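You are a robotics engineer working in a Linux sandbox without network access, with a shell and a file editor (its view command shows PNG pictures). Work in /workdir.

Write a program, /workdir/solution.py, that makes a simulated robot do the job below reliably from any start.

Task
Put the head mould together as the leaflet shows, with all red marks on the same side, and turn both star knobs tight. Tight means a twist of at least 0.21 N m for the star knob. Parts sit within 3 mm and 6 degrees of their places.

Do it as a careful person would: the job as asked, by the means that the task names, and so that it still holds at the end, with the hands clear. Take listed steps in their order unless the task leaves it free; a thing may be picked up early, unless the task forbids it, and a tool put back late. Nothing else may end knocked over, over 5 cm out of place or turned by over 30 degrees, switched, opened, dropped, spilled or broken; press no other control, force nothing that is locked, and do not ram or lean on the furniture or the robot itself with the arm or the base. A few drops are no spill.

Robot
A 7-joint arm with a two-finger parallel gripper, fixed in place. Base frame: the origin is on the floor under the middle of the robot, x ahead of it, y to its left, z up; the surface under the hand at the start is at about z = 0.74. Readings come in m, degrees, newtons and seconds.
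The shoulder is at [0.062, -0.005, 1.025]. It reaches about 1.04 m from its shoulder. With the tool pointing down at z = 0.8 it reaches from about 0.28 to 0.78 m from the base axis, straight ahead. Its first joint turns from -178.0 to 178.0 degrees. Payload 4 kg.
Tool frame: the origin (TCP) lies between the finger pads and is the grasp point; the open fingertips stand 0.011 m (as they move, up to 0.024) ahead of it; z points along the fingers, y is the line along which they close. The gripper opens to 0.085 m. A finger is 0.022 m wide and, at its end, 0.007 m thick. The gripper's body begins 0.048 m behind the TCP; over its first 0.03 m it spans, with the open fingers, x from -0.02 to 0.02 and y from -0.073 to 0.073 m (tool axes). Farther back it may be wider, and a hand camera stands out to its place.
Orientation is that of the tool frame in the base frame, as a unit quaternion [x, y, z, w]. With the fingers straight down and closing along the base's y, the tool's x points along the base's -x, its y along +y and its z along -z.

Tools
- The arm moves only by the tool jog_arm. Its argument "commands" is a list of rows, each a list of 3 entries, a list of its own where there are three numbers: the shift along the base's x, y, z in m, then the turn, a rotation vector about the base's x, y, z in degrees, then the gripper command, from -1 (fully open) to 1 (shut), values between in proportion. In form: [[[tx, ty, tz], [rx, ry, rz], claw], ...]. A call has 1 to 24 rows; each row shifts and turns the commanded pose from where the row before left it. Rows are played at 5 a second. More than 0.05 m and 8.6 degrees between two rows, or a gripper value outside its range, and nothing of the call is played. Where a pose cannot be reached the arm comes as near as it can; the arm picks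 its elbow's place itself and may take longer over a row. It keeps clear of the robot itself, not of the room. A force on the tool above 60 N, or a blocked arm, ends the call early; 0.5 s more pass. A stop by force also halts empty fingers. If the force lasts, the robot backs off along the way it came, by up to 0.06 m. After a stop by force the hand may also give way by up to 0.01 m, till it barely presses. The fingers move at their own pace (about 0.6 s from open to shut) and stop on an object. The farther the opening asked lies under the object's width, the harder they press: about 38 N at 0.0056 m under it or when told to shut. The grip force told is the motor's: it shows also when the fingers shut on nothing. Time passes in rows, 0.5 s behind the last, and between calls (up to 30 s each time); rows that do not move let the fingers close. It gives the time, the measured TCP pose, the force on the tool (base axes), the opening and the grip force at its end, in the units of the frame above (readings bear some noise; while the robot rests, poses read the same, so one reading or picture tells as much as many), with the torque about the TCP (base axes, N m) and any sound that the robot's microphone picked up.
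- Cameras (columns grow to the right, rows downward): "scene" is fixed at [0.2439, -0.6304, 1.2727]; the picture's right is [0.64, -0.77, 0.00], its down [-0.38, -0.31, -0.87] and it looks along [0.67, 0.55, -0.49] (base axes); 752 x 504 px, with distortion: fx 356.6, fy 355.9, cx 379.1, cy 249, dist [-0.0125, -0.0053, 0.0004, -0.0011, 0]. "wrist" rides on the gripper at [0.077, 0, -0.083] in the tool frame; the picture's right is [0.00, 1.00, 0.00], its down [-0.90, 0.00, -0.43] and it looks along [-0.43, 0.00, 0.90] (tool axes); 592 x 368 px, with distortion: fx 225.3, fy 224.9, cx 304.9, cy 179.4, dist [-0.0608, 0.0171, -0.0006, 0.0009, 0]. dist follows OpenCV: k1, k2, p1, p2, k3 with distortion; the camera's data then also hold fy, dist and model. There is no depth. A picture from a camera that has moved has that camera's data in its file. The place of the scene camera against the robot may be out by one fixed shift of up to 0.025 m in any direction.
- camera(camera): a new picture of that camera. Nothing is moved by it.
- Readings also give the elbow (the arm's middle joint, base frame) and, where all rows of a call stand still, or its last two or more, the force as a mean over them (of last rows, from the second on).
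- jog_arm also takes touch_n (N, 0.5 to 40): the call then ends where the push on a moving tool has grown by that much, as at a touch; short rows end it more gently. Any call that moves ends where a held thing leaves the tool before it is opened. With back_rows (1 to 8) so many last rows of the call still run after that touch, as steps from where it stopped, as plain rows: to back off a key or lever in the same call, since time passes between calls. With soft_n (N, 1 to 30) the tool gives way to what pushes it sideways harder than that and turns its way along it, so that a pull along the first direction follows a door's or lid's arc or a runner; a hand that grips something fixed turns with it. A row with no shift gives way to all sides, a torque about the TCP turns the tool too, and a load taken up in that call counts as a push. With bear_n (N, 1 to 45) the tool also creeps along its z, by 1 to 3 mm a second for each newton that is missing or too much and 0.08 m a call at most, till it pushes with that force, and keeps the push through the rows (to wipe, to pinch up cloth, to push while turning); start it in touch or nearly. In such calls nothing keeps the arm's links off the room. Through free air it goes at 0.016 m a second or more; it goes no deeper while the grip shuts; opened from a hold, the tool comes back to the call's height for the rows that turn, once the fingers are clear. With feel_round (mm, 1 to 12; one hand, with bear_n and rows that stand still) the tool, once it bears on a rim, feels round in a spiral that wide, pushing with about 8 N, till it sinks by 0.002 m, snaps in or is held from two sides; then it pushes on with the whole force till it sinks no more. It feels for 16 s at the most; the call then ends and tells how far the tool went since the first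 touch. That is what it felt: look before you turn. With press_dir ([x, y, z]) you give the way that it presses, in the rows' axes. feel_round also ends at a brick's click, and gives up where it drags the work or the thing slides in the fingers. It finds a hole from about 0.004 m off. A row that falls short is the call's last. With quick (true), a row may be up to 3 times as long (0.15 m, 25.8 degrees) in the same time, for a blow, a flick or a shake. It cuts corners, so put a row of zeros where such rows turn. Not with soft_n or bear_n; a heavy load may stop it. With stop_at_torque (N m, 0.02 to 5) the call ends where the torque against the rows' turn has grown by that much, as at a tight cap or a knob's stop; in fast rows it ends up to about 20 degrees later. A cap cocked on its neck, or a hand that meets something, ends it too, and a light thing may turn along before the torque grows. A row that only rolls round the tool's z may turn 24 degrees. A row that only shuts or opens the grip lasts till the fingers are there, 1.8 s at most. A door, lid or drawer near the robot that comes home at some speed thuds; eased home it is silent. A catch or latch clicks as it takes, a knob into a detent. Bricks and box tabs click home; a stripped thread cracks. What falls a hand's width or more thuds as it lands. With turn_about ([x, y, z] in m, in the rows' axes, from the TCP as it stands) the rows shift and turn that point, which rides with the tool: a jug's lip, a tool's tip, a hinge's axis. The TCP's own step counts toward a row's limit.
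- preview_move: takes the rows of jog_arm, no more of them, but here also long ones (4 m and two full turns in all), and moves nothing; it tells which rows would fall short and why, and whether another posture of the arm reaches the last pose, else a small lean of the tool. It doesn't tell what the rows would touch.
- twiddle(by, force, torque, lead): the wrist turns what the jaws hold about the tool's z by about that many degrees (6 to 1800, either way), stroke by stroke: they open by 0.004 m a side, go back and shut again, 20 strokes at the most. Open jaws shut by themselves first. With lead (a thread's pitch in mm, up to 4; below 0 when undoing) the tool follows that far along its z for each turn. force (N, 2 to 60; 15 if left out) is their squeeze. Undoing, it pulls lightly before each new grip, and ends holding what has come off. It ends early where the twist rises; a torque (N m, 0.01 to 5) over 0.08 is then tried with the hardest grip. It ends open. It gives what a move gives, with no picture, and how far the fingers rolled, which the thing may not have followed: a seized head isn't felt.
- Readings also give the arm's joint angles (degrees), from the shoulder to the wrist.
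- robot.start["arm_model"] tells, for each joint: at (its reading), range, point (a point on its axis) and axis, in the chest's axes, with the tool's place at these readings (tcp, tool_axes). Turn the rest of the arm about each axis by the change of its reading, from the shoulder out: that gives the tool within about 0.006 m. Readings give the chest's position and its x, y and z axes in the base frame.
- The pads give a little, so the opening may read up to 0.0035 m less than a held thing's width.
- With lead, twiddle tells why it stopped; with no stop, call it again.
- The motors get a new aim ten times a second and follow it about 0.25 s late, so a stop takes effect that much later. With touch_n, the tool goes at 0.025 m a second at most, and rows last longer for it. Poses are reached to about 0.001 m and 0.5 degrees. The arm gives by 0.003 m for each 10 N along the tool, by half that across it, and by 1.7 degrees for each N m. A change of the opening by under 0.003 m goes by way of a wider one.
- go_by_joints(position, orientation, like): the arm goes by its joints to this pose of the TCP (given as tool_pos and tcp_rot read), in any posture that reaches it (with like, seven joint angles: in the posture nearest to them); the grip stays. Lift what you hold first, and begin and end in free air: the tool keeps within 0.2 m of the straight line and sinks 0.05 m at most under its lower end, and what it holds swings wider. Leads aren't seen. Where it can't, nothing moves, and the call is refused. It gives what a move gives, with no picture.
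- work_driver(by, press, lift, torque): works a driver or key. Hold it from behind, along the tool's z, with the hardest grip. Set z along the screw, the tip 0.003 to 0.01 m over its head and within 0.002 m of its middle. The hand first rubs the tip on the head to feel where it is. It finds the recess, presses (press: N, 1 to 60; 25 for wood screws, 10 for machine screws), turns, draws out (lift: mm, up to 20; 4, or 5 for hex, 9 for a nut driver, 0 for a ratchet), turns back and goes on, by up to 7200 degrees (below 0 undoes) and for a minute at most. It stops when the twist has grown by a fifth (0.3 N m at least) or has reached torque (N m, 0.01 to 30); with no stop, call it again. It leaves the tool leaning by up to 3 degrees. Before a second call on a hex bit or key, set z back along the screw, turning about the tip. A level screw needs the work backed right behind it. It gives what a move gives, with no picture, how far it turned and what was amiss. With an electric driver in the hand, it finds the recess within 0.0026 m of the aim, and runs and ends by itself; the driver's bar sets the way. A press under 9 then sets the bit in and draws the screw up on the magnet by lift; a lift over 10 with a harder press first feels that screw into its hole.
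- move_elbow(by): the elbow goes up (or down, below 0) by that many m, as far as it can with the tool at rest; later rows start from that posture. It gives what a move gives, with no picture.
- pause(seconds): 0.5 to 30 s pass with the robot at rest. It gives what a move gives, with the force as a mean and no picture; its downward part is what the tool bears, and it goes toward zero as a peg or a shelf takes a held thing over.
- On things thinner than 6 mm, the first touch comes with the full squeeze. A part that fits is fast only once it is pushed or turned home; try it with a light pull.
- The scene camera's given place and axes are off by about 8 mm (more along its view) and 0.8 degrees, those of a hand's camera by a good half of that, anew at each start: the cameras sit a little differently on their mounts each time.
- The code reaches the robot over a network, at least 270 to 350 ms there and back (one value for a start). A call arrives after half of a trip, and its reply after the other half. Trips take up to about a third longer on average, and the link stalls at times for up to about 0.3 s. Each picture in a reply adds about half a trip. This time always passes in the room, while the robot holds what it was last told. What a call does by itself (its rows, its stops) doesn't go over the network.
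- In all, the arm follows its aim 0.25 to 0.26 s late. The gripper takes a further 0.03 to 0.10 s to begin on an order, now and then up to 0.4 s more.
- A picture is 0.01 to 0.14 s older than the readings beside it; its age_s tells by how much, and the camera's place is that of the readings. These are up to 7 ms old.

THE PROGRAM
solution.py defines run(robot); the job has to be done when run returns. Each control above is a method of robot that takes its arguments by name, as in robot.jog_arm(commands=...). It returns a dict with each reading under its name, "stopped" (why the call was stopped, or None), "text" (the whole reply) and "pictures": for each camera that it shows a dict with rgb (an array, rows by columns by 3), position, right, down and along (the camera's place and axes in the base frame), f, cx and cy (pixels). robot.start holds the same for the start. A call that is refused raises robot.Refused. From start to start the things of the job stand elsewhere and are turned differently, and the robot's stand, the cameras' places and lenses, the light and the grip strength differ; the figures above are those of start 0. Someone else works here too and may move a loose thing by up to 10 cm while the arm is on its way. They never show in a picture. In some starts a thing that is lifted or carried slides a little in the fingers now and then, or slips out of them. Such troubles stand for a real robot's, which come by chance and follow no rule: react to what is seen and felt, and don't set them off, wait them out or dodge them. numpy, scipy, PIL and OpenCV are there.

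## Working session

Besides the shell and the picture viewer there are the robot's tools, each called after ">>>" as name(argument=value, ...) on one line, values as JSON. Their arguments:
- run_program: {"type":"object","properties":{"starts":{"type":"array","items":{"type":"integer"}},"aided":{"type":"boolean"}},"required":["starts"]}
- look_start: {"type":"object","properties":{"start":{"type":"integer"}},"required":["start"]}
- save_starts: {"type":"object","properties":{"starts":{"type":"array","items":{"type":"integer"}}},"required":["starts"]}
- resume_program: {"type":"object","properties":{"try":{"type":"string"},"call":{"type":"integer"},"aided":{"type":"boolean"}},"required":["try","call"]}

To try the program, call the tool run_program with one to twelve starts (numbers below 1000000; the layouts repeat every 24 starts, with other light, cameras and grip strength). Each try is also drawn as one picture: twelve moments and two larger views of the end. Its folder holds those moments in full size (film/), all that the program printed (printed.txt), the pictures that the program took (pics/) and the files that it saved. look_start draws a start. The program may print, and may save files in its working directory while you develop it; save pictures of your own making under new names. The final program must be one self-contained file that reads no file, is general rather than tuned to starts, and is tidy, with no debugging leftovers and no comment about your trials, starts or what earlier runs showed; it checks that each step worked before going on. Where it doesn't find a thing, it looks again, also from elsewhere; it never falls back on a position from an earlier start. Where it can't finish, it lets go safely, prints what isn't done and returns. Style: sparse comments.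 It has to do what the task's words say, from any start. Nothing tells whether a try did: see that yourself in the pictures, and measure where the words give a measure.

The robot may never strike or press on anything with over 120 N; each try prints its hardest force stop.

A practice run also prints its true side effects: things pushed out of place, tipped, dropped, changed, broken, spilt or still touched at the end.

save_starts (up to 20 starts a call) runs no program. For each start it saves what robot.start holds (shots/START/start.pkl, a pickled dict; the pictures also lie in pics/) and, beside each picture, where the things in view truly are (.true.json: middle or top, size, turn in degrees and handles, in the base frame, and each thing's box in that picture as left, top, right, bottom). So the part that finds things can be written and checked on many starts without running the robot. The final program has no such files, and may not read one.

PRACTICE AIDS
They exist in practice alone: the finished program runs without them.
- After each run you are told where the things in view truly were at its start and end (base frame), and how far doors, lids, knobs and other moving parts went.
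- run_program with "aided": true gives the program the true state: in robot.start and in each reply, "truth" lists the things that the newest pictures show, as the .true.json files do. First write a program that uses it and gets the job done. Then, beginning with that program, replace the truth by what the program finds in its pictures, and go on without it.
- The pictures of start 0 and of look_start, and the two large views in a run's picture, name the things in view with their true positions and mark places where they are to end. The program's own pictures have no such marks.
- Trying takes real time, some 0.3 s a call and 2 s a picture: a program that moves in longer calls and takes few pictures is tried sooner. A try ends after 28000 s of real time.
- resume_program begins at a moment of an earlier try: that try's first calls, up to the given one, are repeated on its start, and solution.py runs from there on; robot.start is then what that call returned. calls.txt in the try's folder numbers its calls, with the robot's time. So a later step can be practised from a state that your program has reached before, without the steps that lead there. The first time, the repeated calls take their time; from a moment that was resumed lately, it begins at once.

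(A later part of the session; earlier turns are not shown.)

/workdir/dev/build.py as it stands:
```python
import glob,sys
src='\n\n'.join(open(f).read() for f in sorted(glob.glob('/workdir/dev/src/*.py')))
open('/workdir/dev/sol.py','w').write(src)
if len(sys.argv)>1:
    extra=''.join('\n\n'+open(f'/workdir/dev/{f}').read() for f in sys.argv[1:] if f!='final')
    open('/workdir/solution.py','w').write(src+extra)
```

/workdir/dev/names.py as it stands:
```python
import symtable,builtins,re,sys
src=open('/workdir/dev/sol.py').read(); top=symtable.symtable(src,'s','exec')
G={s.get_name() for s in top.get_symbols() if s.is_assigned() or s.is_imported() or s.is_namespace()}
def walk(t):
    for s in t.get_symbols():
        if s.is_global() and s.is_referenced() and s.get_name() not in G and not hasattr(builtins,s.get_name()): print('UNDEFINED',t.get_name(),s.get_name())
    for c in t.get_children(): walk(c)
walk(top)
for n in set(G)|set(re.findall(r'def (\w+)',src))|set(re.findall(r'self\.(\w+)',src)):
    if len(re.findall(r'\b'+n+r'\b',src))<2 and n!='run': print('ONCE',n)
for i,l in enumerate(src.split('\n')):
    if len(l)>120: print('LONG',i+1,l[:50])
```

```bash
cd /workdir/dev; cat src/f_grasps.py
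```

```text
# ---------------------------------------------------------------- choosing grasps

HAND_BODY = [((-41, -45, -150), (41, 45, -70)), ((-50, -50, -310), (50, 50, -132)),
             ((40, -25, -116), (108, 25, -72)), ((-70, -22, -144), (-38, 22, -91)),
             ((45, -48, -195), (90, 48, -145))]
PITCHES = (0, 8, -8, 16, -16, 24, -24, 32, -32, 40, -40, 47, -47, 54, -54, -60)
HOVER, RELEASE = 45.0, 10.0


def lattice(piece, spacing):
    """Points on the surface of a convex piece given by its eight corners."""
    piece = piece.reshape(2, 2, 2, 3)
    counts = [int(norm(np.diff(piece, axis=axis), axis=3).max() / spacing) + 2 for axis in range(3)]
    a, b, c = (np.linspace((1, 0), (0, 1), n) for n in counts)
    surface = np.ones(counts, bool)
    surface[1:-1, 1:-1, 1:-1] = False
    return np.einsum('ai,bj,ck,ijkd->abcd', a, b, c, piece)[surface]


@functools.cache
def hand_points(gap):
    pieces = finger_pieces(gap)
    return np.vstack([lattice(piece, 5) for piece in pieces[:4]] + [lattice(piece, 11) for piece in pieces[4:]]
                     + [lattice(corners(*box), 14) for box in HAND_BODY])


class Obstacles:
    """Heights of everything on the bench, also grown sideways by several margins."""

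    def __init__(self, bench, things):
        self.bench, heights = bench, bench.heights(things)
        self.grown = {margin: cv2.dilate(heights, disc(margin)) for margin in (0, 2, 6, 12, 20)}

    def overlap(self, points, margin):
        return (self.grown[margin][self.bench.cells(points)] + self.bench.level - points[..., 2]).max(-1)

    def crowding(self, points):
        """Cost of bringing the points straight down to where they are."""
        cells, height = self.bench.cells(points), points[:, 2] - self.bench.level
        depths = [(self.grown[margin][cells] - height).max() for margin in (0, 2, 6, 12)]
        return np.inf if depths[0] > 3 else np.dot((20, 6, 2, 0.6), ramp(np.array(depths), -0.9, 1))


class Grasp:
    def __init__(self, thing, tool, jaw, opening, cost):
        self.thing, self.tool, self.jaw, self.opening, self.cost = thing, tool, jaw, opening, cost
        self.hold, self.width = inv(thing.T) @ tool, jaw.width
        self.goal = None

    def is_like(self, other):
        return norm((self.tool - other.tool)[:3, 3]) < 8 and abs(self.tool[:3, 1] @ other.tool[:3, 1]) > 0.9

    def close_at(self, tool):
        """Works out the hold once the pads have centred the part and lined it up."""
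        T = inv(tool) @ self.thing.T
        middle = apply(T, self.jaw.patch.mean(0))
        self.hold = inv(pose(middle * (1, 0, 1), 90 - heading(T[:3, :3] @ self.jaw.along)) @ moved(T, -middle))


def strain(tools, roll_weight):
    """Cost of tool poses for the arm; infinite where it cannot hover over them."""
    wrist = wrist_of(tools)
    stretch = np.maximum(norm(wrist, axis=-1), norm(wrist + (0, 0, HOVER), axis=-1))
    cost = 2 * ramp(stretch, 660, WRIST_REACH) + roll_weight * ramp(abs(roll_of(tools)), 110, 175) ** 2
    cramped = (norm(wrist[..., :2], axis=-1) < WRIST_NEAREST) | (wrist_bend(tools) > 108)
    return np.where((stretch > WRIST_REACH) | cramped | (tools[..., 2, 2] > -0.45), np.inf, cost)


def pad_contact(thing, jaw, attitude, low, shift):
    """The tool pose with the pads' lowest corner `low` over the thing's foot, if they hold enough of it."""
    tip, points = tip_reach(jaw.width), thing.points
    x, z = np.meshgrid(np.arange(-11, 11.1, 1.0), tip - np.arange(0, 36, 0.5))
    pad = apply(attitude, np.c_[x.ravel(), np.zeros(x.size), z.ravel()])
    lift = points[:, 2].min() + low + abs(attitude[2, 1]) * jaw.width / 2 - pad[:, 2].min()
    patch = apply(thing.T, jaw.patch)
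    bottom, top = patch[:, 2].min() - lift, patch[:, 2].max() - lift
    touching = pad[(pad[:, 2] > bottom - 0.5) & (pad[:, 2] < top + 0.5)]
    if not len(touching) or top - pad[:, 2].min() < 4:
        return None
    aside = shift * direction(heading(attitude[:3, 1]) + 90)
    tool = moved(attitude, (*(patch.mean(0) - touching.mean(0) + aside)[:2], lift))
    x, _, z = apply(inv(tool), points).T
    wider = abs((thing.kind.points - jaw.patch[0]) @ jaw.along) > jaw.width / 2 + 1.5
    in_the_way = (abs(x) < 20) & (z < tip - 38) | wider & (abs(x) < 12.5) & (z < tip + 1.5)
    return None if in_the_way.any() else tool


def grasp_by(thing, jaw, pitch, low, shift, obstacles):
    """The hand also leans sideways towards the robot, as little as its reach needs."""
    closing = thing.T[:3, :3] @ jaw.along
    slope = np.degrees(np.arcsin(closing[2]))
    for lean in np.array([0, 1, 2, 4, 6]) * np.sign(closing @ (thing.centre - SHOULDER)):
        roll = lean + slope * (abs(slope) > 10)
        attitude = pose(yaw=heading(closing) - 90, roll=roll) @ pointing_down((0, 0, 0), 0, pitch)
        tool = pad_contact(thing, jaw, attitude, low, shift)
        if tool is None:
            return None
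        effort = strain(tool, 2) + (pitch / 20) ** 2 + abs(pitch) / 20 + (roll / 15) ** 2 + abs(lean)
        if np.isfinite(effort):
            crowding, spare = min((obstacles.crowding(apply(tool, hand_points(jaw.width + spare))) + penalty, spare)
                                  for spare, penalty in ((18, 0), (11, 0.4), (6, 1.5)))
            return Grasp(thing, tool, jaw, jaw.width + spare, jaw.cost + effort + crowding + 2.5 * (shift != 0))
    return None


def grasps_on(thing, obstacles, failed):
    """All grasps, cheapest first. Those like a failed one cost more."""
    kind, grasps = thing.kind, []
    shifts = np.array([0, -1, 1]) * kind.size.max() / 6
    for jaw in kind.jaws:
        if abs(thing.T[2, :3] @ jaw.along) > 0.6:
            continue
        middle = apply(thing.T, jaw.patch)[:, 2].mean() - thing.points[:, 2].min()
        lows = kind.lows if tilt(thing.T) < 4 else np.unique((middle + np.array([-14, -8, -4, 4, 12])).clip(1.3))
        for pitch, (rank, low), shift in itertools.product(PITCHES, enumerate(lows), shifts):
            grasp = grasp_by(thing, jaw, pitch, low, shift, obstacles)
            if grasp and np.isfinite(grasp.cost):
                grasp.cost += 0.7 * rank + 8 * sum(map(grasp.is_like, failed))
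                grasps.append(grasp)
    return sorted(grasps, key=lambda grasp: grasp.cost)


def cost_to_right(kind, T, obstacles):
    """What it takes to get a part upright from this pose. On its side, it is taken from its top end."""
    if tilt(T) < 10 or tilt(T) > 170:
        return tilt(T) / 3
    tool = pointing_down(apply(T, kind.centre) + (0, 0, 25), heading(T[:3, 2]) + 180, 47)
    return 25 + strain(tool, 0) + obstacles.crowding(apply(tool, hand_points(60)))


def best_transfer(grasps, goals, extra, obstacles, chain, limit=100.0):
    """The cheapest grasp that also brings its thing to one of the goals."""
    best, goals = None, np.array(goals)
    for grasp in grasps:
        if grasp.cost + np.min(extra) >= limit:
            break
        tools = goals @ grasp.hold
        lean = np.degrees(np.arccos(-tools[:, 2, 2].clip(-1, 1)))
        costs = grasp.cost + extra + strain(tools, 7) + (lean / 30) ** 2 + 100 * tools[:, 2, 1] ** 2
        for i in np.argsort(costs)[:60]:
            if costs[i] >= limit:
                break
            cost = costs[i] + obstacles.crowding(apply(tools[i], hand_points(grasp.width + RELEASE)))
            if cost < limit:
                if chain.joints_for(grasp.tool) is None:
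                    break
                if chain.joints_for(tools[i]) is not None:
                    best, limit, grasp.goal = grasp, cost - 0.05, i
    return best
```

```bash
cd /workdir/dev; cat src/g_job.py
```

```text
# ---------------------------------------------------------------- the job

THREAD_LEAD, TIGHT = 1.25, 0.3
PLATE_TOP, KNOB_WIDTH = 78.0, 28.0
FEELING_ROUND = [np.zeros(3)] + [radius * direction(angle) for radius in (0.9, 1.8) for angle in range(0, 360, 60)]


class Seat:
    """Where a part belongs, in the frame of the part under it, and how far it slides to get there."""

    def __init__(self, kind, at, travel, parent=None):
        self.kind, self.offset, self.travel, self.parent = kind, pose(at), travel, parent
        self.part = None
        self.thread_left = 0.0

    def fill(self, part):
        self.part, self.thread_left = part, (self.offset[2, 3] - PLATE_TOP) * (self.kind is KNOB)

    @property
    def done(self):
        return self.part is not None and self.thread_left < 0.6


def list_seats():
    pins = [Seat(PIN, (x, 0, 10), 8) for x in (-33, 33)]
    lowers = [Seat(LOWER, (x, 0, 18), 25) for x in (-33, 33)]
    uppers = [Seat(UPPER, (0, 0, 26), 6, lower) for lower in lowers]
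    plate = Seat(PLATE, (0, 0, 68), 23.5)
    knobs = [Seat(KNOB, (x, 0, 85), 6.5) for x in (-73, 73)]
    return [*pins, *lowers, *uppers, plate, Seat(BUSH, (0, 0, -26), 36, plate), *knobs]


def polar(radius, azimuth, z):
    return np.r_[SHOULDER[:2], z] + radius * direction(azimuth)


class Job:
    def __init__(self, robot):
        self.arm = Arm(robot)
        self.seats = list_seats()
        self.level = NOMINAL_TABLE
        self.base = self.bench = self.held = None
        self.loose, self.suspect_places, self.failed_grasps = [], [], []
        self.knob_seats, self.torque_stops = itertools.cycle(self.seats[-2:]), 0
        self.surveys, self.stale, self.look_wider = 0, True, False

    @property
    def assembly(self):
        return [self.base] + [seat.part for seat in self.seats if seat.part]

    @property
    def missing(self):
        needed = collections.Counter(seat.kind for seat in self.seats if not seat.part)
        return list((needed - collections.Counter(thing.kind for thing in self.loose)).elements())

    @property
    def next_seat(self):
        return next((seat for seat in self.seats if not seat.done), None)

    @property
    def finished(self):
        return self.next_seat is None and self.torque_stops >= 3

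    @property
    def in_hand(self):
        return [Thing(self.held.thing.kind, self.arm.tool @ inv(self.held.hold))] if self.held else []

    def others(self, thing):
        return [other for other in self.assembly + self.loose + self.in_hand if other is not thing]

    def obstacles(self, without=None):
        return Obstacles(self.bench, [thing for thing in self.assembly + self.loose if thing is not without])

    def place_of(self, seat):
        return (seat.parent.part if seat.parent else self.base).T @ seat.offset

    def suspect(self, point):
        """Has the bench looked over again, and closely round this point."""
        earlier = [place for place in self.suspect_places[:1] if norm((place - point)[:2]) > 60]
        self.stale, self.suspect_places = True, earlier + [np.r_[point[:2], self.level + 20]]

    def surprise(self, message, point=None):
        self.stale = True
        if point is not None:
            self.suspect(point)
        return Setback(message)

    # -------- moving about

    def aloft(self, T):
        return within_reach(raised(T, max(0, self.level + 175 - T[2, 3])))

    def withdraw(self):
        top = self.aloft(self.arm.tool)
        climb = top[2, 3] - self.arm.tool[2, 3]
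        if climb > 3 and not self.arm.follow([within_reach(raised(self.arm.tool, min(climb, HOVER))), top]):
            raise Setback('the hand could not rise')

    def travel(self, target):
        """Takes the empty hand to the target from above."""
        self.withdraw()
        if not self.arm.swing_to(self.aloft(target)):
            return False
        return self.aloft(target)[2, 3] - target[2, 3] < 1 or self.arm.follow([target])

    def view_from(self, eye, yaw, pitch, back=0.0):
        attitude = pointing_down(eye, yaw, pitch)
        target = self.aloft(attitude @ pose(-CAMERA_AT - back * CAMERA_ALONG))
        if self.bench and self.obstacles().overlap(apply(target, hand_points(FULL_GAP)), 20) > -15:
            return []
        if not self.travel(target):
            return []
        self.arm.open_to(FULL_GAP)
        return [self.arm.look()]

    def views_around(self, point, distance=220.0):
        azimuth = heading(point - SHOULDER)
        return [view for yaw, pitch in ((60, -15), (130, 20), (230, 20), (300, -15))
                for view in self.view_from(point, azimuth + yaw, pitch, distance)]

    def check_grip(self):
        if self.arm.gap < self.held.width - 4.5:
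            name, self.held = self.held.thing.kind.name, None
            raise self.surprise(f'the {name} slipped out of the fingers', self.arm.tool[:3, 3])

    def carry(self, target):
        """Takes the held part to the target, clear over all that is on the way."""
        obstacles = self.obstacles()
        load = apply(inv(self.held.hold), self.held.thing.kind.points)
        points = np.vstack([hand_points(self.held.width), load])
        for _ in range(2):
            poses = self.arm.sweep(target)
            heights = np.array([T[2, 3] + max(0, obstacles.overlap(apply(T, points), 20) + 20,
                                              self.level + 40 - apply(T, load)[:, 2].min()) for T in poses])
            heights = np.max([heights, np.r_[heights[1:], 0], np.r_[0, heights[:-1]]], axis=0)
            heights = np.minimum(np.maximum.accumulate(heights), np.maximum.accumulate(heights[::-1])[::-1])
            arrived = self.arm.follow([within_reach(raised(T, z - T[2, 3])) for T, z in zip(poses, heights)])
            self.check_grip()
            if arrived:
                return
            self.withdraw()
            self.arm.swing_to(self.aloft(target))
            self.check_grip()
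        raise Setback('the arm could not get there')

    # -------- finding things

    def search_base(self, views, middle, radius):
        grid = np.mgrid[-radius:radius:4, -radius:radius:4].reshape(2, -1).T
        places = np.c_[grid + middle[:2], np.full(len(grid), self.level)]
        places = places[views[-1].shows(places)]
        for angle in range(0, 360, 60):
            grey, shown = views[-1].colour_at(places + 25 * direction(angle) + (0, 0, 26), np.full(len(places), GREY))
            places = places[(grey > 0.3) | (shown == 0)]
        return search(BASE, resting_on(BASE, BASE.rests[0], places), views, 5, self.in_hand)

    def find_base(self):
        """Finds the base from high up, then fits it and the camera's mount to views from all round."""
        for radius, azimuth in itertools.product((450, 600), (0, -50, 50, -100, 100)):
            eye = polar(radius, azimuth, self.level + 420)
            high = self.view_from(eye, azimuth + 180, -30)
            fits = [refine(guess, high, (20, 20, 8, 0.01, 0.01, 10))
                    for guess in (self.search_base(high, eye, 320) if high else [])]
            base = max(fits, key=lambda fit: fit.score, default=None)
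            if base is None or base.score < 0.3 or high[0].shows(base.points).mean() < 0.6:
                continue
            views = high + self.views_around(apply(base.T, (0, 0, 26)))
            base = self.calibrate(base, views, (12, 9, 6, 4, 3, 2, 1.5))
            if base.score > 0.42:
                self.base, self.level = base, base.T[2, 3]
                return views
            self.arm.mount[:] = np.eye(4)
        raise Setback('the mould base was not found')

    def calibrate(self, base, views, reaches):
        base = refine(base, views, (20, 20, 10, 0.01, 0.01, 10), reaches=reaches, mount=self.arm.mount)
        for view in views:
            view.prepare()
        return base

    def track_base(self, views):
        """Follows the base, with all that is on it, to where the views show it."""
        def fit(guess):
            shift = guess.T @ inv(self.base.T)
            cover = [Thing(part.kind, shift @ part.T) for part in self.assembly[1:]]
            return refine(guess, views, (5, 5, 0.01, 0.01, 0.01, 5), cover + self.in_hand)

        best = fit(self.base)
        if best.edges < 0.48:
            best = max([best, *map(fit, self.search_base(views, self.base.centre, 140))], key=lambda fit: fit.evidence)
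        if best.edges < 0.48:
            return False
        shift = best.T @ inv(self.base.T)
        for thing in self.assembly:
            thing.T = shift @ thing.T
        return True

    def survey(self):
        """Maps the bench and the loose parts on it, from other places each time."""
        first = self.bench is None
        views = self.find_base() if first else []
        middle = heading(self.base.centre - SHOULDER) + (0, 7, -7)[self.surveys % 3]
        self.surveys += 1
        close_ups = [(place, self.views_around(place)) for place in self.suspect_places]
        views += [view for _, around in close_ups for view in around]
        for radius, pitch, step, count in ((420, -22, 28, 4), (660, -28, -18, 5)):
            count += 2 * self.look_wider
            for azimuth in middle + step * (np.arange(count) - (count - 1) / 2):
                views += self.view_from(polar(radius, azimuth, self.level + 300), azimuth + 180, pitch)
        if not self.track_base(views) and not self.track_base(self.views_around(self.base.centre, 300)):
            raise Setback('the mould base is not where it was')
        if first:
            self.base = self.calibrate(self.base, views, (2, 1.5, 1.5))
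        self.bench, self.level = Bench(views, self.base), self.base.T[2, 3]
        self.loose = [fit for fit in (self.refit(thing, views) for thing in self.loose) if fit]
        for seat in self.seats:
            if seat.part and self.is_gone(seat.part, views):
                seat.part = None
        if first:
            self.find_missing(lambda kind, known: self.bench.level_candidates(kind, kind.rests[:1], known))
        self.find_missing(lambda kind, known: self.stray_candidates(kind, known, close_ups))
        self.bench.map_clutter(self.assembly + self.loose)
        self.stale, self.look_wider = False, bool(self.missing)

    def find_missing(self, candidates):
        known = self.assembly + self.loose
        things = [thing for kind in dict.fromkeys(self.missing) for thing in candidates(kind, known)]
        self.loose += self.bench.choose(self.missing, things)

    def stray_candidates(self, kind, known, close_ups):
        """A part that fell may lie anyhow, even in its seat. Of like fits, near and level ones win."""
        things, seat = list(self.bench.level_candidates(kind, kind.rests, known)), self.next_seat
        odds = [1.0] * len(things)
        for place, views in close_ups:
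            views = [view.without(known) for view in views]
            things += self.bench.perched_candidates(kind, place, views, known)
            if seat.kind is kind and not seat.part:
                things += filter(None, [self.seen_in(seat, views)])
        views = [view.without(known) for view in self.bench.views]
        for thing, weight in itertools.zip_longest(things, odds, fillvalue=0.8):
            distance = min((norm(thing.centre - place) for place, _ in close_ups), default=0)
            judge(thing, views, [self.bench] + known).evidence *= weight / (1 + (distance / 200) ** 2)
        return things

    def refit(self, thing, views):
        fit = refine(thing, views, FLAT, [self.bench] + self.others(thing))
        return fit if fit.edges > min(least_score(thing.kind) + 0.09, max(0.65 * thing.edges, 0.2)) else None

    def is_gone(self, thing, views):
        """True if some of the views should show the thing well, and do not."""
        cover = [self.bench] + self.others(thing)
        views = [view for view in views
                 if norm(view.eye - thing.centre) < 350 and view.shows(thing.points).mean() > 0.8
                 and len(view.outline(thing, cover)[0]) > 0.7 * len(view.outline(thing)[0])]
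        return bool(views) and refine(thing, views, FLAT, cover).edges < 0.2

    def seen_in(self, seat, views):
        """The part that the views show in this seat, if any. A knob may be at any turn and height."""
        place, cover = self.place_of(seat), [thing for thing in self.assembly if thing is not seat.part]
        guesses, slack = [Thing(seat.kind, place)], (1, 1, 1, 1, 1, 3)
        if seat.kind is KNOB:
            guesses = [Thing(KNOB, place @ pose((0, 0, -down), yaw)) for down in range(8) for yaw in range(0, 60, 10)]
            guesses.sort(key=lambda guess: -judge(guess, views).edges)
            cover, slack = [], (0.05, 0.05, 2, 0.01, 0.01, 10)
        fit = max((refine(guess, views, slack, cover, (2.5, 1.5, 1.5)) for guess in guesses[:5]),
                  key=lambda fit: fit.edges)
        return fit if fit.edges > 0.33 and self.is_in(seat, fit) else None

    def is_in(self, seat, thing):
        error = inv(self.place_of(seat)) @ thing.T
        x, y, z = apply(error, thing.kind.centre) - thing.kind.centre
        turn = min(abs(wrap(heading(error[:3, 0]) - spin)) for spin in thing.kind.spins) * (thing.kind.period > 60)
        lowest = -9 if seat.kind is KNOB else -2
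        return thing.kind is seat.kind and np.hypot(x, y) < 2 and lowest < z < 2 and tilt(error) < 4 and turn < 5

    # -------- picking and placing

    def free_places(self, thing, obstacles):
        """Poses in which the thing could be put down on bare table, and their costs."""
        bench, kind = self.bench, thing.kind
        room = depth_inside(obstacles.grown[0] == 0) - norm(kind.size) / 2
        sparse = (np.indices(room.shape) % 8 == 0).all(0)
        places = bench.places(sparse & (room > 8), bench.floor)
        costs = (norm(places - thing.centre, axis=1) + norm(places - self.base.centre, axis=1)) / 250
        costs += 3 * ramp(room[bench.cells(places)], 50, 8)
        costs += 30 * ramp(abs(norm((places - SHOULDER)[:, :2], axis=1) - 500), 130, 250)
        chosen = []
        for i in np.argsort(costs):
            if len(chosen) < 6 and all(norm(places[i] - places[j]) > 50 for j in chosen):
                chosen.append(i)
        options = []
        for rest in kind.rests:
            if tilt(rest) < tilt(thing.T) + 45 and not 10 < tilt(rest) < 80:
                spins = kind.spins if kind.period <= 60 and 10 < tilt(rest) < 170 else [0]
                for i, yaw in itertools.product(chosen, range(0, 360, 20)):
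                    goal = pose(places[i], yaw) @ rest
                    cost = costs[i] + cost_to_right(kind, goal, obstacles)
                    options += [(goal @ pose(yaw=spin), cost) for spin in spins]
        return [goal for goal, _ in options], np.array([cost for _, cost in options])

    def plan(self, thing, seat):
        """A grasp that goes straight to the seat, or else one that goes by way of the table."""
        obstacles = self.obstacles(without=thing)
        grasps = grasps_on(thing, obstacles, self.failed_grasps)
        spins = [pose(yaw=spin) for spin in (range(0, 360, 15) if thing.kind is KNOB else thing.kind.spins)]
        goals = [self.place_of(seat) @ spin for spin in spins]
        upright = [grasp for grasp in grasps if tilt(grasp.hold) > 160]
        grasp = best_transfer(upright, goals, 0, obstacles, self.arm.chain, limit=18)
        if grasp:
            return grasp, spins[grasp.goal], None
        goals, costs = self.free_places(thing, obstacles)
        grasp = best_transfer(grasps, goals, costs, obstacles, self.arm.chain) if goals else None
        return grasp and (grasp, None, goals[grasp.goal])

    def pick(self, grasp):
        arm, thing = self.arm, grasp.thing

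        def failure(message):
            self.loose.remove(thing)
            self.failed_grasps.append(grasp)
            return self.surprise(message, thing.centre)

        self.withdraw()
        arm.open_to(max(grasp.opening, 60))
        if not self.travel(self.aloft(grasp.tool)):
            raise failure(f'the arm could not get over the {thing.kind.name}')
        arm.jog([STILL])
        view = arm.look()
        if any(self.is_gone(other, [view]) for other in [self.base] + self.loose):
            raise self.surprise('something on the bench has moved')
        arm.opening = grasp.opening
        clear = max(HOVER, thing.points[:, 2].max() + 30 - grasp.tool[2, 3])
        if not arm.follow([within_reach(raised(grasp.tool, clear))]):
            raise failure(f'the arm could not get down to the {thing.kind.name}')
        views = [arm.look()]
        fit = self.refit(thing, views)
        if not fit:
            raise failure(f'the {thing.kind.name} is not where it was')
        if best_twin(fit, views, [self.bench] + self.others(thing)).evidence > fit.evidence + 40:
            raise failure(f'the {thing.kind.name} lies another way round')
        thing.T = fit.T
        target = thing.T @ grasp.hold
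        arm.follow([raised(target, clear - 8)])
        arm.settle(raised(target, clear - 8), 0.6)
        if not arm.follow([target], 5, touch_n=6) and arm.tool[2, 3] - target[2, 3] > 2:
            raise failure(f'the fingers touched something beside the {thing.kind.name}')
        arm.settle(target, 0.5)
        if grasp.opening > grasp.width + 8:
            arm.open_to(grasp.width + 4)
        arm.open_to(0)
        if not -4.5 < arm.gap - grasp.width < 2.5:
            arm.open_to(grasp.opening)
            raise failure(f'the fingers did not close on the {thing.kind.name}')
        grasp.close_at(arm.tool)
        self.loose.remove(thing)
        self.held = grasp

    def gauge_hold(self):
        """Looks how the part sits in the fingers, in which it may have slid. Returns the view."""
        self.check_grip()
        view, held, tool = self.arm.look(), self.in_hand[0], self.arm.tool
        slack = (0.25, 0.1, 0.7, 0.05, 0.4, 0.1)
        fits = [refine(Thing(held.kind, raised(held.T, -slide)), [view], slack, self.assembly, (2.5, 1.5), tool[:3, :3])
                for slide in np.arange(0, 11, 1.5)]
        best = max(fits, key=lambda fit: fit.edges + 0.1 * (fit is fits[0]))
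        if best.edges > 0.33:
            self.held.hold = inv(best.T) @ tool
        return view

    def release(self):
        thing, = self.in_hand
        self.arm.open_to(self.held.width + RELEASE)
        self.held = None
        return thing

    def put_down(self, goal):
        arm = self.arm
        self.carry(raised(goal @ self.held.hold, 20))
        arm.jog([STILL])
        self.gauge_hold()
        arm.follow([raised(goal @ self.held.hold, 12)])
        self.check_grip()
        arm.rise(-18, 2, touch_n=3)
        self.check_grip()
        thing = self.release()
        thing.T = moved(goal, (*(thing.centre - apply(goal, thing.kind.centre))[:2], 0))
        return thing

    def sight_base(self):
        """Checks where the base is with the part in hand, stepping aside if the part hides it."""
        arm, start = self.arm, self.arm.tool
        side = self.base.T[:3, 1] * np.sign(self.base.T[:3, 1] @ (SHOULDER - self.base.centre))
        for shift in ((0, 0, 0), side * 55, side * 55 + (0, 0, 90), (0, 0, 120))[self.held.thing.kind is PLATE:]:
            arm.follow([within_reach(moved(start, shift))])
            arm.jog([STILL])
            if self.track_base([self.gauge_hold()]):
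                return
        raise self.surprise('the mould base is not where it was')

    def insert(self, seat, spin):
        """Lowers the part into its seat by touch. If it catches, looks again and feels round the aim."""
        arm, hover = self.arm, seat.travel + 6

        def target(lift=0.0):
            return raised(self.place_of(seat) @ spin @ self.held.hold, lift)

        def shortfall():
            self.check_grip()
            return arm.tool[2, 3] - target()[2, 3]

        self.carry(target(hover))
        self.sight_base()
        self.carry(target(hover))
        arm.follow([target(hover + 8)], 15)
        for offsets in (FEELING_ROUND[:1], FEELING_ROUND):
            arm.follow([target(hover)], 4, touch_n=8)
            view = self.gauge_hold()
            if seat.kind is not PLATE:
                self.track_base([view])
            for offset in offsets:
                start = moved(target(shortfall()), offset)
                arm.follow([start], 5)
                arm.settle(start)
                arm.rise(-shortfall() - 4, 3, touch_n=5)
                if shortfall() > 1.5:
                    self.gauge_hold()
                if shortfall() < (6 if seat.kind is PIN else 1.5):
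                    return
                arm.rise(3)
        raise self.surprise(f'the {seat.kind.name} would not go in')

    def inspect(self, seat):
        """Looks whether the part that was let go sits in its place."""
        arm, middle = self.arm, apply(self.place_of(seat), seat.kind.centre)
        arm.follow([within_reach(raised(arm.tool, HOVER))], 15)
        arm.jog([STILL])
        for closer in (False, True):
            views = self.views_around(middle, 200) if closer else [arm.look()]
            seat.fill(Thing(seat.kind, self.place_of(seat)))
            self.track_base(views)
            seat.fill(self.seen_in(seat, views))
            if seat.part:
                height = self.place_of(seat)[2, 3]
                seat.part.T = pose((*seat.part.centre[:2], height), heading(seat.part.T[:3, 0]))
                seat.part = refine(seat.part, views, (1, 1, 0.01, 0.01, 0.01, 3), self.others(seat.part))
                self.suspect_places = []
                return
        raise self.surprise(f'the {seat.kind.name} does not sit in its place', middle)

    def set_down_here(self):
        self.arm.rise(self.level - self.arm.tool[2, 3], 4, touch_n=4)
        self.suspect(self.release().centre)

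    def let_go(self):
        """Puts a held part down on free table, to be looked at afresh."""
        if self.held:
            obstacles, self.held.cost = self.obstacles(), 0
            goals, costs = self.free_places(self.in_hand[0], obstacles)
            if goals and best_transfer([self.held], goals, costs, obstacles, self.arm.chain):
                self.suspect(self.put_down(goals[self.held.goal]).centre)
            else:
                self.set_down_here()

    def fit_part(self, seat):
        """Brings a part into the seat, or a step nearer to it. One that has fallen goes first."""
        def order(plan):
            grasp, spin, _ = plan
            return tilt(grasp.thing.T) < 4 and grasp.thing.T[2, 3] < self.level + 6, spin is None, grasp.cost

        things = [thing for thing in self.loose if thing.kind is seat.kind]
        for thing in things:
            if self.is_in(seat, thing):
                self.loose.remove(thing)
                seat.fill(Thing(thing.kind, self.place_of(seat)))
                return
        plans = list(filter(None, [self.plan(thing, seat) for thing in things]))
        if not plans:
            raise self.surprise(f'no {seat.kind.name} was found that the hand can take')
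        grasp, spin, stopover = min(plans, key=order)
        self.pick(grasp)
        if spin is None:
            self.loose.append(self.put_down(stopover))
        else:
            self.insert(seat, spin)
            self.release()
            self.inspect(seat)

    # -------- the knobs

    def knob_grip(self, knob):
        """The upright grip in the knob's flutes that leaves the wrist most room to turn."""
        grips = [raised(pointing_down(knob.T[:3, 3], heading(knob.T[:3, 0]) + spin), 5 + tip_reach(KNOB_WIDTH))
                 for spin in KNOB.spins]
        return min(grips, key=lambda grip: abs(roll_of(grip) + 60))

    def gauge_knob(self, seat):
        """Looks at the knob from above and checks the count of its turns against its height."""
        arm, knob = self.arm, seat.part
        height = self.knob_grip(knob)[2, 3] + 35
        above = pointing_down((*knob.T[:2, 3], height), heading(arm.tool[:3, 1]) - 90)
        arm.opening = KNOB_WIDTH + 14
        if norm((above - arm.tool)[:3, 3]) > 170 or not arm.follow([raised(arm.tool, height - arm.tool[2, 3]), above]):
            self.travel(raised(self.knob_grip(knob), 35))
        arm.open_to(55)
        views = [arm.look()]
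        self.track_base(views)
        fit = self.seen_in(seat, views)
        if not fit:
            raise self.surprise('a star knob is not on its stud', knob.centre)
        knob.T = fit.T
        seen = knob.T[2, 3] - self.level - PLATE_TOP
        seat.thread_left = float(np.clip(seat.thread_left, seen - 1.8, seen + 0.6))

    def turn_knob(self, seat, by):
        """Screws the knob down; True if it came up to the torque."""
        arm, grip = self.arm, self.knob_grip(seat.part)
        arm.opening = KNOB_WIDTH + 14
        if not (arm.follow(arm.sweep(raised(grip, 30))) and arm.follow([grip], 5, touch_n=8)):
            raise Setback('the fingers did not get round a star knob')
        arm.settle(grip, 0.4)
        arm.state = arm.robot.twiddle(by=float(by), force=15, torque=TIGHT, lead=THREAD_LEAD)
        seat.thread_left -= abs(arm.state['fingers rolled']) / 360 * THREAD_LEAD
        return 'torque' in (arm.state['stopped'] or '')

    def run_down(self, seat):
        """Stops just short of the plate, which one knob alone would lever up."""
        self.gauge_knob(seat)
        self.turn_knob(seat, np.clip((seat.thread_left - 0.3) / THREAD_LEAD * 360, 6, 720))
        self.torque_stops = 0

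    def tighten(self, seat):
        """The knobs take turns, a little at a time, until each stays tight after the other."""
        self.gauge_knob(seat)
        tight = self.turn_knob(seat, 120) and seat.thread_left < 1
        self.torque_stops = self.torque_stops + 1 if tight else 0

    # -------- the whole

    def step(self):
        self.let_go()
        if self.stale:
            self.survey()
        seat = self.next_seat
        if seat is None:
            self.tighten(next(self.knob_seats))
        elif seat.part:
            self.run_down(seat)
        else:
            self.fit_part(seat)

    def assemble(self):
        effort = collections.Counter()
        while not self.finished and effort[self.next_seat] < 30:
            effort[self.next_seat] += 1
            try:
                self.step()
            except (Setback, self.arm.robot.Refused) as setback:
                print(f'Setback: {setback}.')
                effort[self.next_seat] += 3
                self.torque_stops = 0

    def stand_clear(self):
        with contextlib.suppress(Setback):
            self.let_go()
        if self.held:
            self.set_down_here()
        with contextlib.suppress(Setback):
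            self.withdraw()

    def report(self):
        missing = ''.join(f'{seat.kind.name} not fitted, ' for seat in self.seats if not seat.part)
        print('The mould is together and tight.' if self.finished else f'Not done: {missing}star knobs not tight.')


def run(robot):
    job = Job(robot)
    try:
        job.assemble()
    finally:
        job.stand_clear()
        job.report()
```

```bash
cd /workdir/dev; python3 build.py final; ./py names.py; wc -l ../solution.py; grep -n "open(\|imwrite\|pickle\|truth" ../solution.py
```

```text
1690 ../solution.py
```

>>> run_program(starts=[97,98,103,110,118])

```text
start 97: the program ran to its end; ended at 1753 s after 765 calls; force stops 0; side effects: none; picture: runs/018_start97/film.png
truly, at the start (base frame, m): mould base middle [0.461, 0.087, 0.785], turned -96.0 degrees; core pin middle [0.749, -0.047, 0.756], turned -74.0 degrees; lower mould block middle [0.58, 0.347, 0.76], turned -98.0 degrees; upper mould block middle [0.764, 0.201, 0.752], turned -21.0 degrees; core pin middle [0.447, -0.347, 0.756], turned -131.0 degrees; lower mould block middle [0.58, 0.263, 0.76], turned -82.0 degrees; upper mould block middle [0.442, 0.232, 0.752], turned 48.0 degrees; clamp plate middle [0.685, 0.05, 0.745], turned -93.0 degrees; sprue bush middle [0.793, -0.071, 0.763], turned -179.0 degrees; star knob middle [0.568, 0.006, 0.75], turned -11.0 degrees; star knob middle [0.745, -0.215, 0.75], turned 132.0 degrees; block tray middle [0.62, 0.305, 0.748], turned -90.0 degrees
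truly, at the end (base frame, m): mould base middle [0.461, 0.088, 0.785], turned -96.0 degrees; lower mould block middle [0.457, 0.054, 0.774], turned -96.0 degrees; upper mould block middle [0.457, 0.054, 0.796], turned -96.0 degrees; lower mould block middle [0.464, 0.12, 0.774], turned -96.0 degrees; upper mould block middle [0.464, 0.12, 0.796], turned -96.0 degrees; clamp plate middle [0.461, 0.087, 0.813], turned -96.0 degrees; sprue bush middle [0.461, 0.087, 0.805], turned 54.0 degrees; star knob middle [0.469, 0.16, 0.828], turned 48.0 degrees; star knob middle [0.453, 0.015, 0.828], turned -6.0 degrees; block tray middle [0.62, 0.305, 0.748], turned -90.0 degrees; pin tray middle [0.61, -0.2, 0.748], turned -90.0 degrees; drilled block middle [0.75, -0.11, 0.75], turned -90.0 degrees
Setback: the lower block slipped out of the fingers.
Setback: the sprue bush slipped out of the fingers.
Setback: the sprue bush slipped out of the fingers.
Setback: the hand could not rise.
The mould is together and tight.

start 98: the program ran to its end; ended at 1193 s after 494 calls; force stops 0; side effects: none; picture: runs/018_start98/film.png
truly, at the start (base frame, m): mould base middle [0.533, 0.031, 0.785], turned -180.0 degrees; core pin middle [0.617, -0.06, 0.756], turned -49.0 degrees; lower mould block middle [0.58, 0.247, 0.76], turned -98.0 degrees; upper mould block middle [0.384, 0.122, 0.752], turned 94.0 degrees; core pin middle [0.43, -0.231, 0.756], turned -15.0 degrees; lower mould block middle [0.58, 0.163, 0.76], turned -82.0 degrees; upper mould block middle [0.771, 0.173, 0.752], turned -172.0 degrees; clamp plate middle [0.692, -0.042, 0.745], turned -87.0 degrees; sprue bush middle [0.723, -0.316, 0.763], turned -43.0 degrees;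 star knob middle [0.771, 0.094, 0.75], turned -77.0 degrees; star knob middle [0.457, -0.069, 0.75], turned 63.0 degrees; pin tray middle [0.525, -0.229, 0.748], turned -94.0 degrees
truly, at the end (base frame, m): mould base middle [0.533, 0.031, 0.785], turned 180.0 degrees; lower mould block middle [0.567, 0.031, 0.774], turned 180.0 degrees; upper mould block middle [0.567, 0.031, 0.796], turned -180.0 degrees; lower mould block middle [0.5, 0.031, 0.774], turned -180.0 degrees; upper mould block middle [0.501, 0.031, 0.796], turned 180.0 degrees; clamp plate middle [0.533, 0.031, 0.813], turned 0.0 degrees; sprue bush middle [0.534, 0.031, 0.805], turned 79.0 degrees; star knob middle [0.46, 0.031, 0.828], turned 62.0 degrees; star knob middle [0.606, 0.031, 0.828], turned 179.0 degrees; block tray middle [0.62, 0.205, 0.748], turned -90.0 degrees; pin tray middle [0.526, -0.229, 0.748], turned -94.0 degrees; drilled block middle [0.75, -0.21, 0.75], turned -90.0 degrees; leaflet middle [0.919, -0.05, 0.873], turned -90.0 degrees
The mould is together and tight.

start 103: the program ran to its end; ended at 1196 s after 512 calls; force stops 0; side effects: none; picture: runs/018_start103/film.png
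truly, at the start (base frame, m): mould base middle [0.459, -0.041, 0.785], turned 163.0 degrees; core pin middle [0.745, -0.11, 0.756], turned 170.0 degrees; lower mould block middle [0.441, 0.243, 0.76], turned -65.0 degrees; upper mould block middle [0.472, 0.375, 0.752], turned -39.0 degrees; core pin middle [0.49, -0.289, 0.756], turned -91.0 degrees; lower mould block middle [0.487, 0.172, 0.76], turned -49.0 degrees; upper mould block middle [0.758, 0.024, 0.752], turned 24.0 degrees; clamp plate middle [0.671, -0.021, 0.745], turned -83.0 degrees; sprue bush middle [0.594, -0.063, 0.763], turned -18.0 degrees; star knob middle [0.564, -0.15, 0.75], turned 85.0 degrees; star knob middle [0.629, -0.48, 0.75], turned 98.0 degrees; block tray middle [0.498, 0.229, 0.748], turned -57.0 degrees; large cub head middle [0.576, 0.564, 0.758], turned -107.0 degrees
truly, at the end (base frame, m): mould base middle [0.459, -0.042, 0.785], turned 163.0 degrees; lower mould block middle [0.427, -0.032, 0.774], turned 163.0 degrees; upper mould block middle [0.49, -0.052, 0.796], turned 163.0 degrees; lower mould block middle [0.49, -0.052, 0.774], turned 163.0 degrees; upper mould block middle [0.428, -0.032, 0.796], turned 163.0 degrees; clamp plate middle [0.459, -0.042, 0.813], turned -17.0 degrees; sprue bush middle [0.458, -0.042, 0.805], turned 134.0 degrees; star knob middle [0.528, -0.063, 0.828], turned 163.0 degrees; star knob middle [0.389, -0.02, 0.828], turned -4.0 degrees; pin tray middle [0.61, -0.3, 0.748], turned -90.0 degrees; drilled block middle [0.75, -0.21, 0.75], turned -90.0 degrees; block tray middle [0.498, 0.229, 0.748], turned -57.0 degrees; leaflet middle [0.919, -0.05, 0.873], turned -90.0 degrees
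The mould is together and tight.

start 110: the program ran to its end; ended at 1283 s after 536 calls; force stops 0; side effects: none; picture: runs/018_start110/film.png
truly, at the start (base frame, m): mould base middle [0.581, 0.069, 0.785], turned -88.0 degrees; core pin middle [0.488, 0.069, 0.756], turned -12.0 degrees; lower mould block middle [0.59, 0.3, 0.76], turned 79.0 degrees; upper mould block middle [0.771, 0.245, 0.752], turned -93.0 degrees; core pin middle [0.625, -0.083, 0.756], turned 60.0 degrees; lower mould block middle [0.754, 0.03, 0.756], turned 163.0 degrees; upper mould block middle [0.684, 0.344, 0.756], turned 93.0 degrees; clamp plate middle [0.675, 0.068, 0.745], turned -93.0 degrees; sprue bush middle [0.736, -0.17, 0.763], turned -76.0 degrees; star knob middle [0.564, -0.326, 0.754], turned 142.0 degrees; star knob middle [0.582, -0.193, 0.754], turned 79.0 degrees; block tray middle [0.621, 0.305, 0.748], turned -87.0 degrees
truly, at the end (base frame, m): mould base middle [0.58, 0.069, 0.785], turned -88.0 degrees; lower mould block middle [0.579, 0.102, 0.774], turned -88.0 degrees; upper mould block middle [0.583, 0.036, 0.796], turned -88.0 degrees; lower mould block middle [0.582, 0.036, 0.774], turned -88.0 degrees; upper mould block middle [0.579, 0.102, 0.796], turned -88.0 degrees; clamp plate middle [0.58, 0.069, 0.813], turned -88.0 degrees; sprue bush middle [0.58, 0.069, 0.805], turned 48.0 degrees; star knob middle [0.584, -0.004, 0.828], turned 97.0 degrees; star knob middle [0.577, 0.142, 0.828], turned 164.0 degrees; block tray middle [0.621, 0.305, 0.748], turned -87.0 degrees; drilled block middle [0.75, -0.11, 0.75], turned -90.0 degrees; leaflet middle [0.911, 0.045, 0.873], turned -89.0 degrees; pin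 tray middle [0.566, -0.254, 0.748], turned -82.0 degrees
The mould is together and tight.

start 118: the program ran to its end; ended at 1292 s after 597 calls; force stops 0; side effects: none; picture: runs/018_start118/film.png
truly, at the start (base frame, m): mould base middle [0.53, 0.107, 0.785], turned -164.0 degrees; core pin middle [0.573, -0.203, 0.76], turned 3.0 degrees; lower mould block middle [0.577, 0.4, 0.76], turned -100.0 degrees; upper mould block middle [0.745, 0.329, 0.752], turned 104.0 degrees; core pin middle [0.678, -0.168, 0.76], turned 6.0 degrees; lower mould block middle [0.574, 0.316, 0.76], turned -84.0 degrees; upper mould block middle [0.654, 0.313, 0.756], turned -98.0 degrees; clamp plate middle [0.716, 0.05, 0.745], turned -66.0 degrees; sprue bush middle [0.497, -0.03, 0.763], turned 42.0 degrees; star knob middle [0.803, -0.184, 0.75], turned 86.0 degrees; star knob middle [0.461, -0.213, 0.75], turned -152.0 degrees; block tray middle [0.616, 0.357, 0.748], turned -92.0 degrees
truly, at the end (base frame, m): mould base middle [0.53, 0.107, 0.785], turned -164.0 degrees; lower mould block middle [0.562, 0.116, 0.774], turned -164.0 degrees; upper mould block middle [0.498, 0.098, 0.796], turned -165.0 degrees; lower mould block middle [0.498, 0.098, 0.774], turned -165.0 degrees; upper mould block middle [0.562, 0.116, 0.796], turned -164.0 degrees; clamp plate middle [0.53, 0.107, 0.813], turned 16.0 degrees; sprue bush middle [0.53, 0.107, 0.805], turned 59.0 degrees; star knob middle [0.46, 0.087, 0.828], turned -76.0 degrees; star knob middle [0.6, 0.127, 0.828], turned -22.0 degrees; block tray middle [0.615, 0.357, 0.748], turned -92.0 degrees; leaflet middle [0.9, 0.064, 0.873], turned -90.0 degrees; drilled block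 middle [0.75, -0.11, 0.75], turned -90.0 degrees; pin tray middle [0.61, -0.2, 0.748], turned -90.0 degrees
The mould is together and tight.
```

View /workdir/runs/018_start97/film.png

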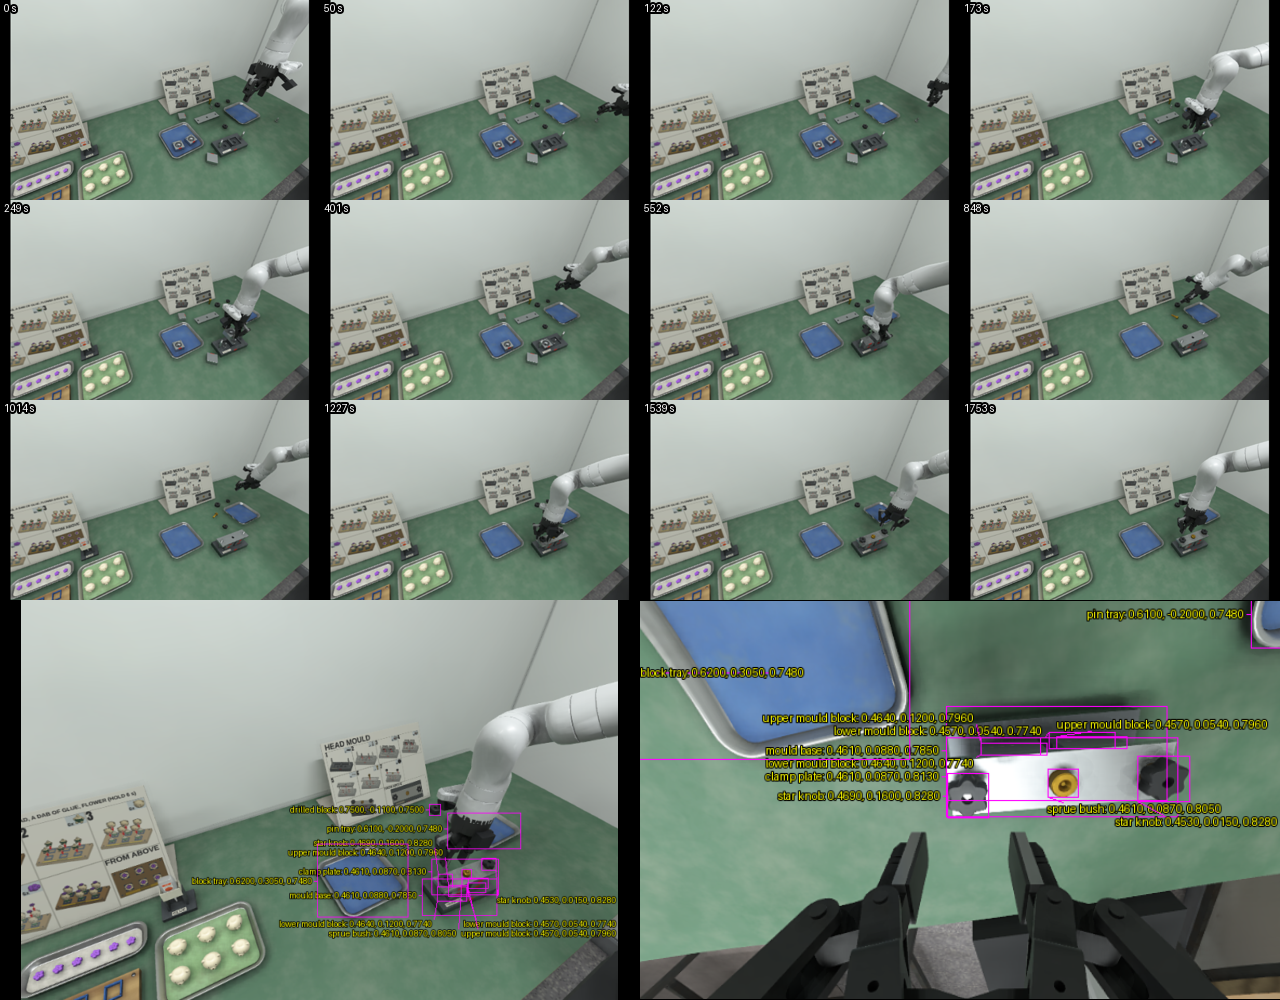

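```bash
cd /workdir/runs/018_start97; ls; ls film; cat printed.txt; head -5 calls.txt; grep -n -i "reach\|stop\|block" calls.txt | head -40
```

```text
calls.txt
film
film.png
pics
printed.txt
solution.py
00_0s.png
01_50s.png
02_122s.png
03_173s.png
04_249s.png
05_401s.png
06_552s.png
07_848s.png
08_1014s.png
09_1227s.png
10_1539s.png
11_1753s.png
Setback: the lower block slipped out of the fingers.
Setback: the sprue bush slipped out of the fingers.
Setback: the sprue bush slipped out of the fingers.
Setback: the hand could not rise.
The mould is together and tight.
1 7.9 s go_by_joints
2 9.0 s jog_arm
3 9.3 s camera
4 18.2 s go_by_joints
5 19.2 s jog_arm
```

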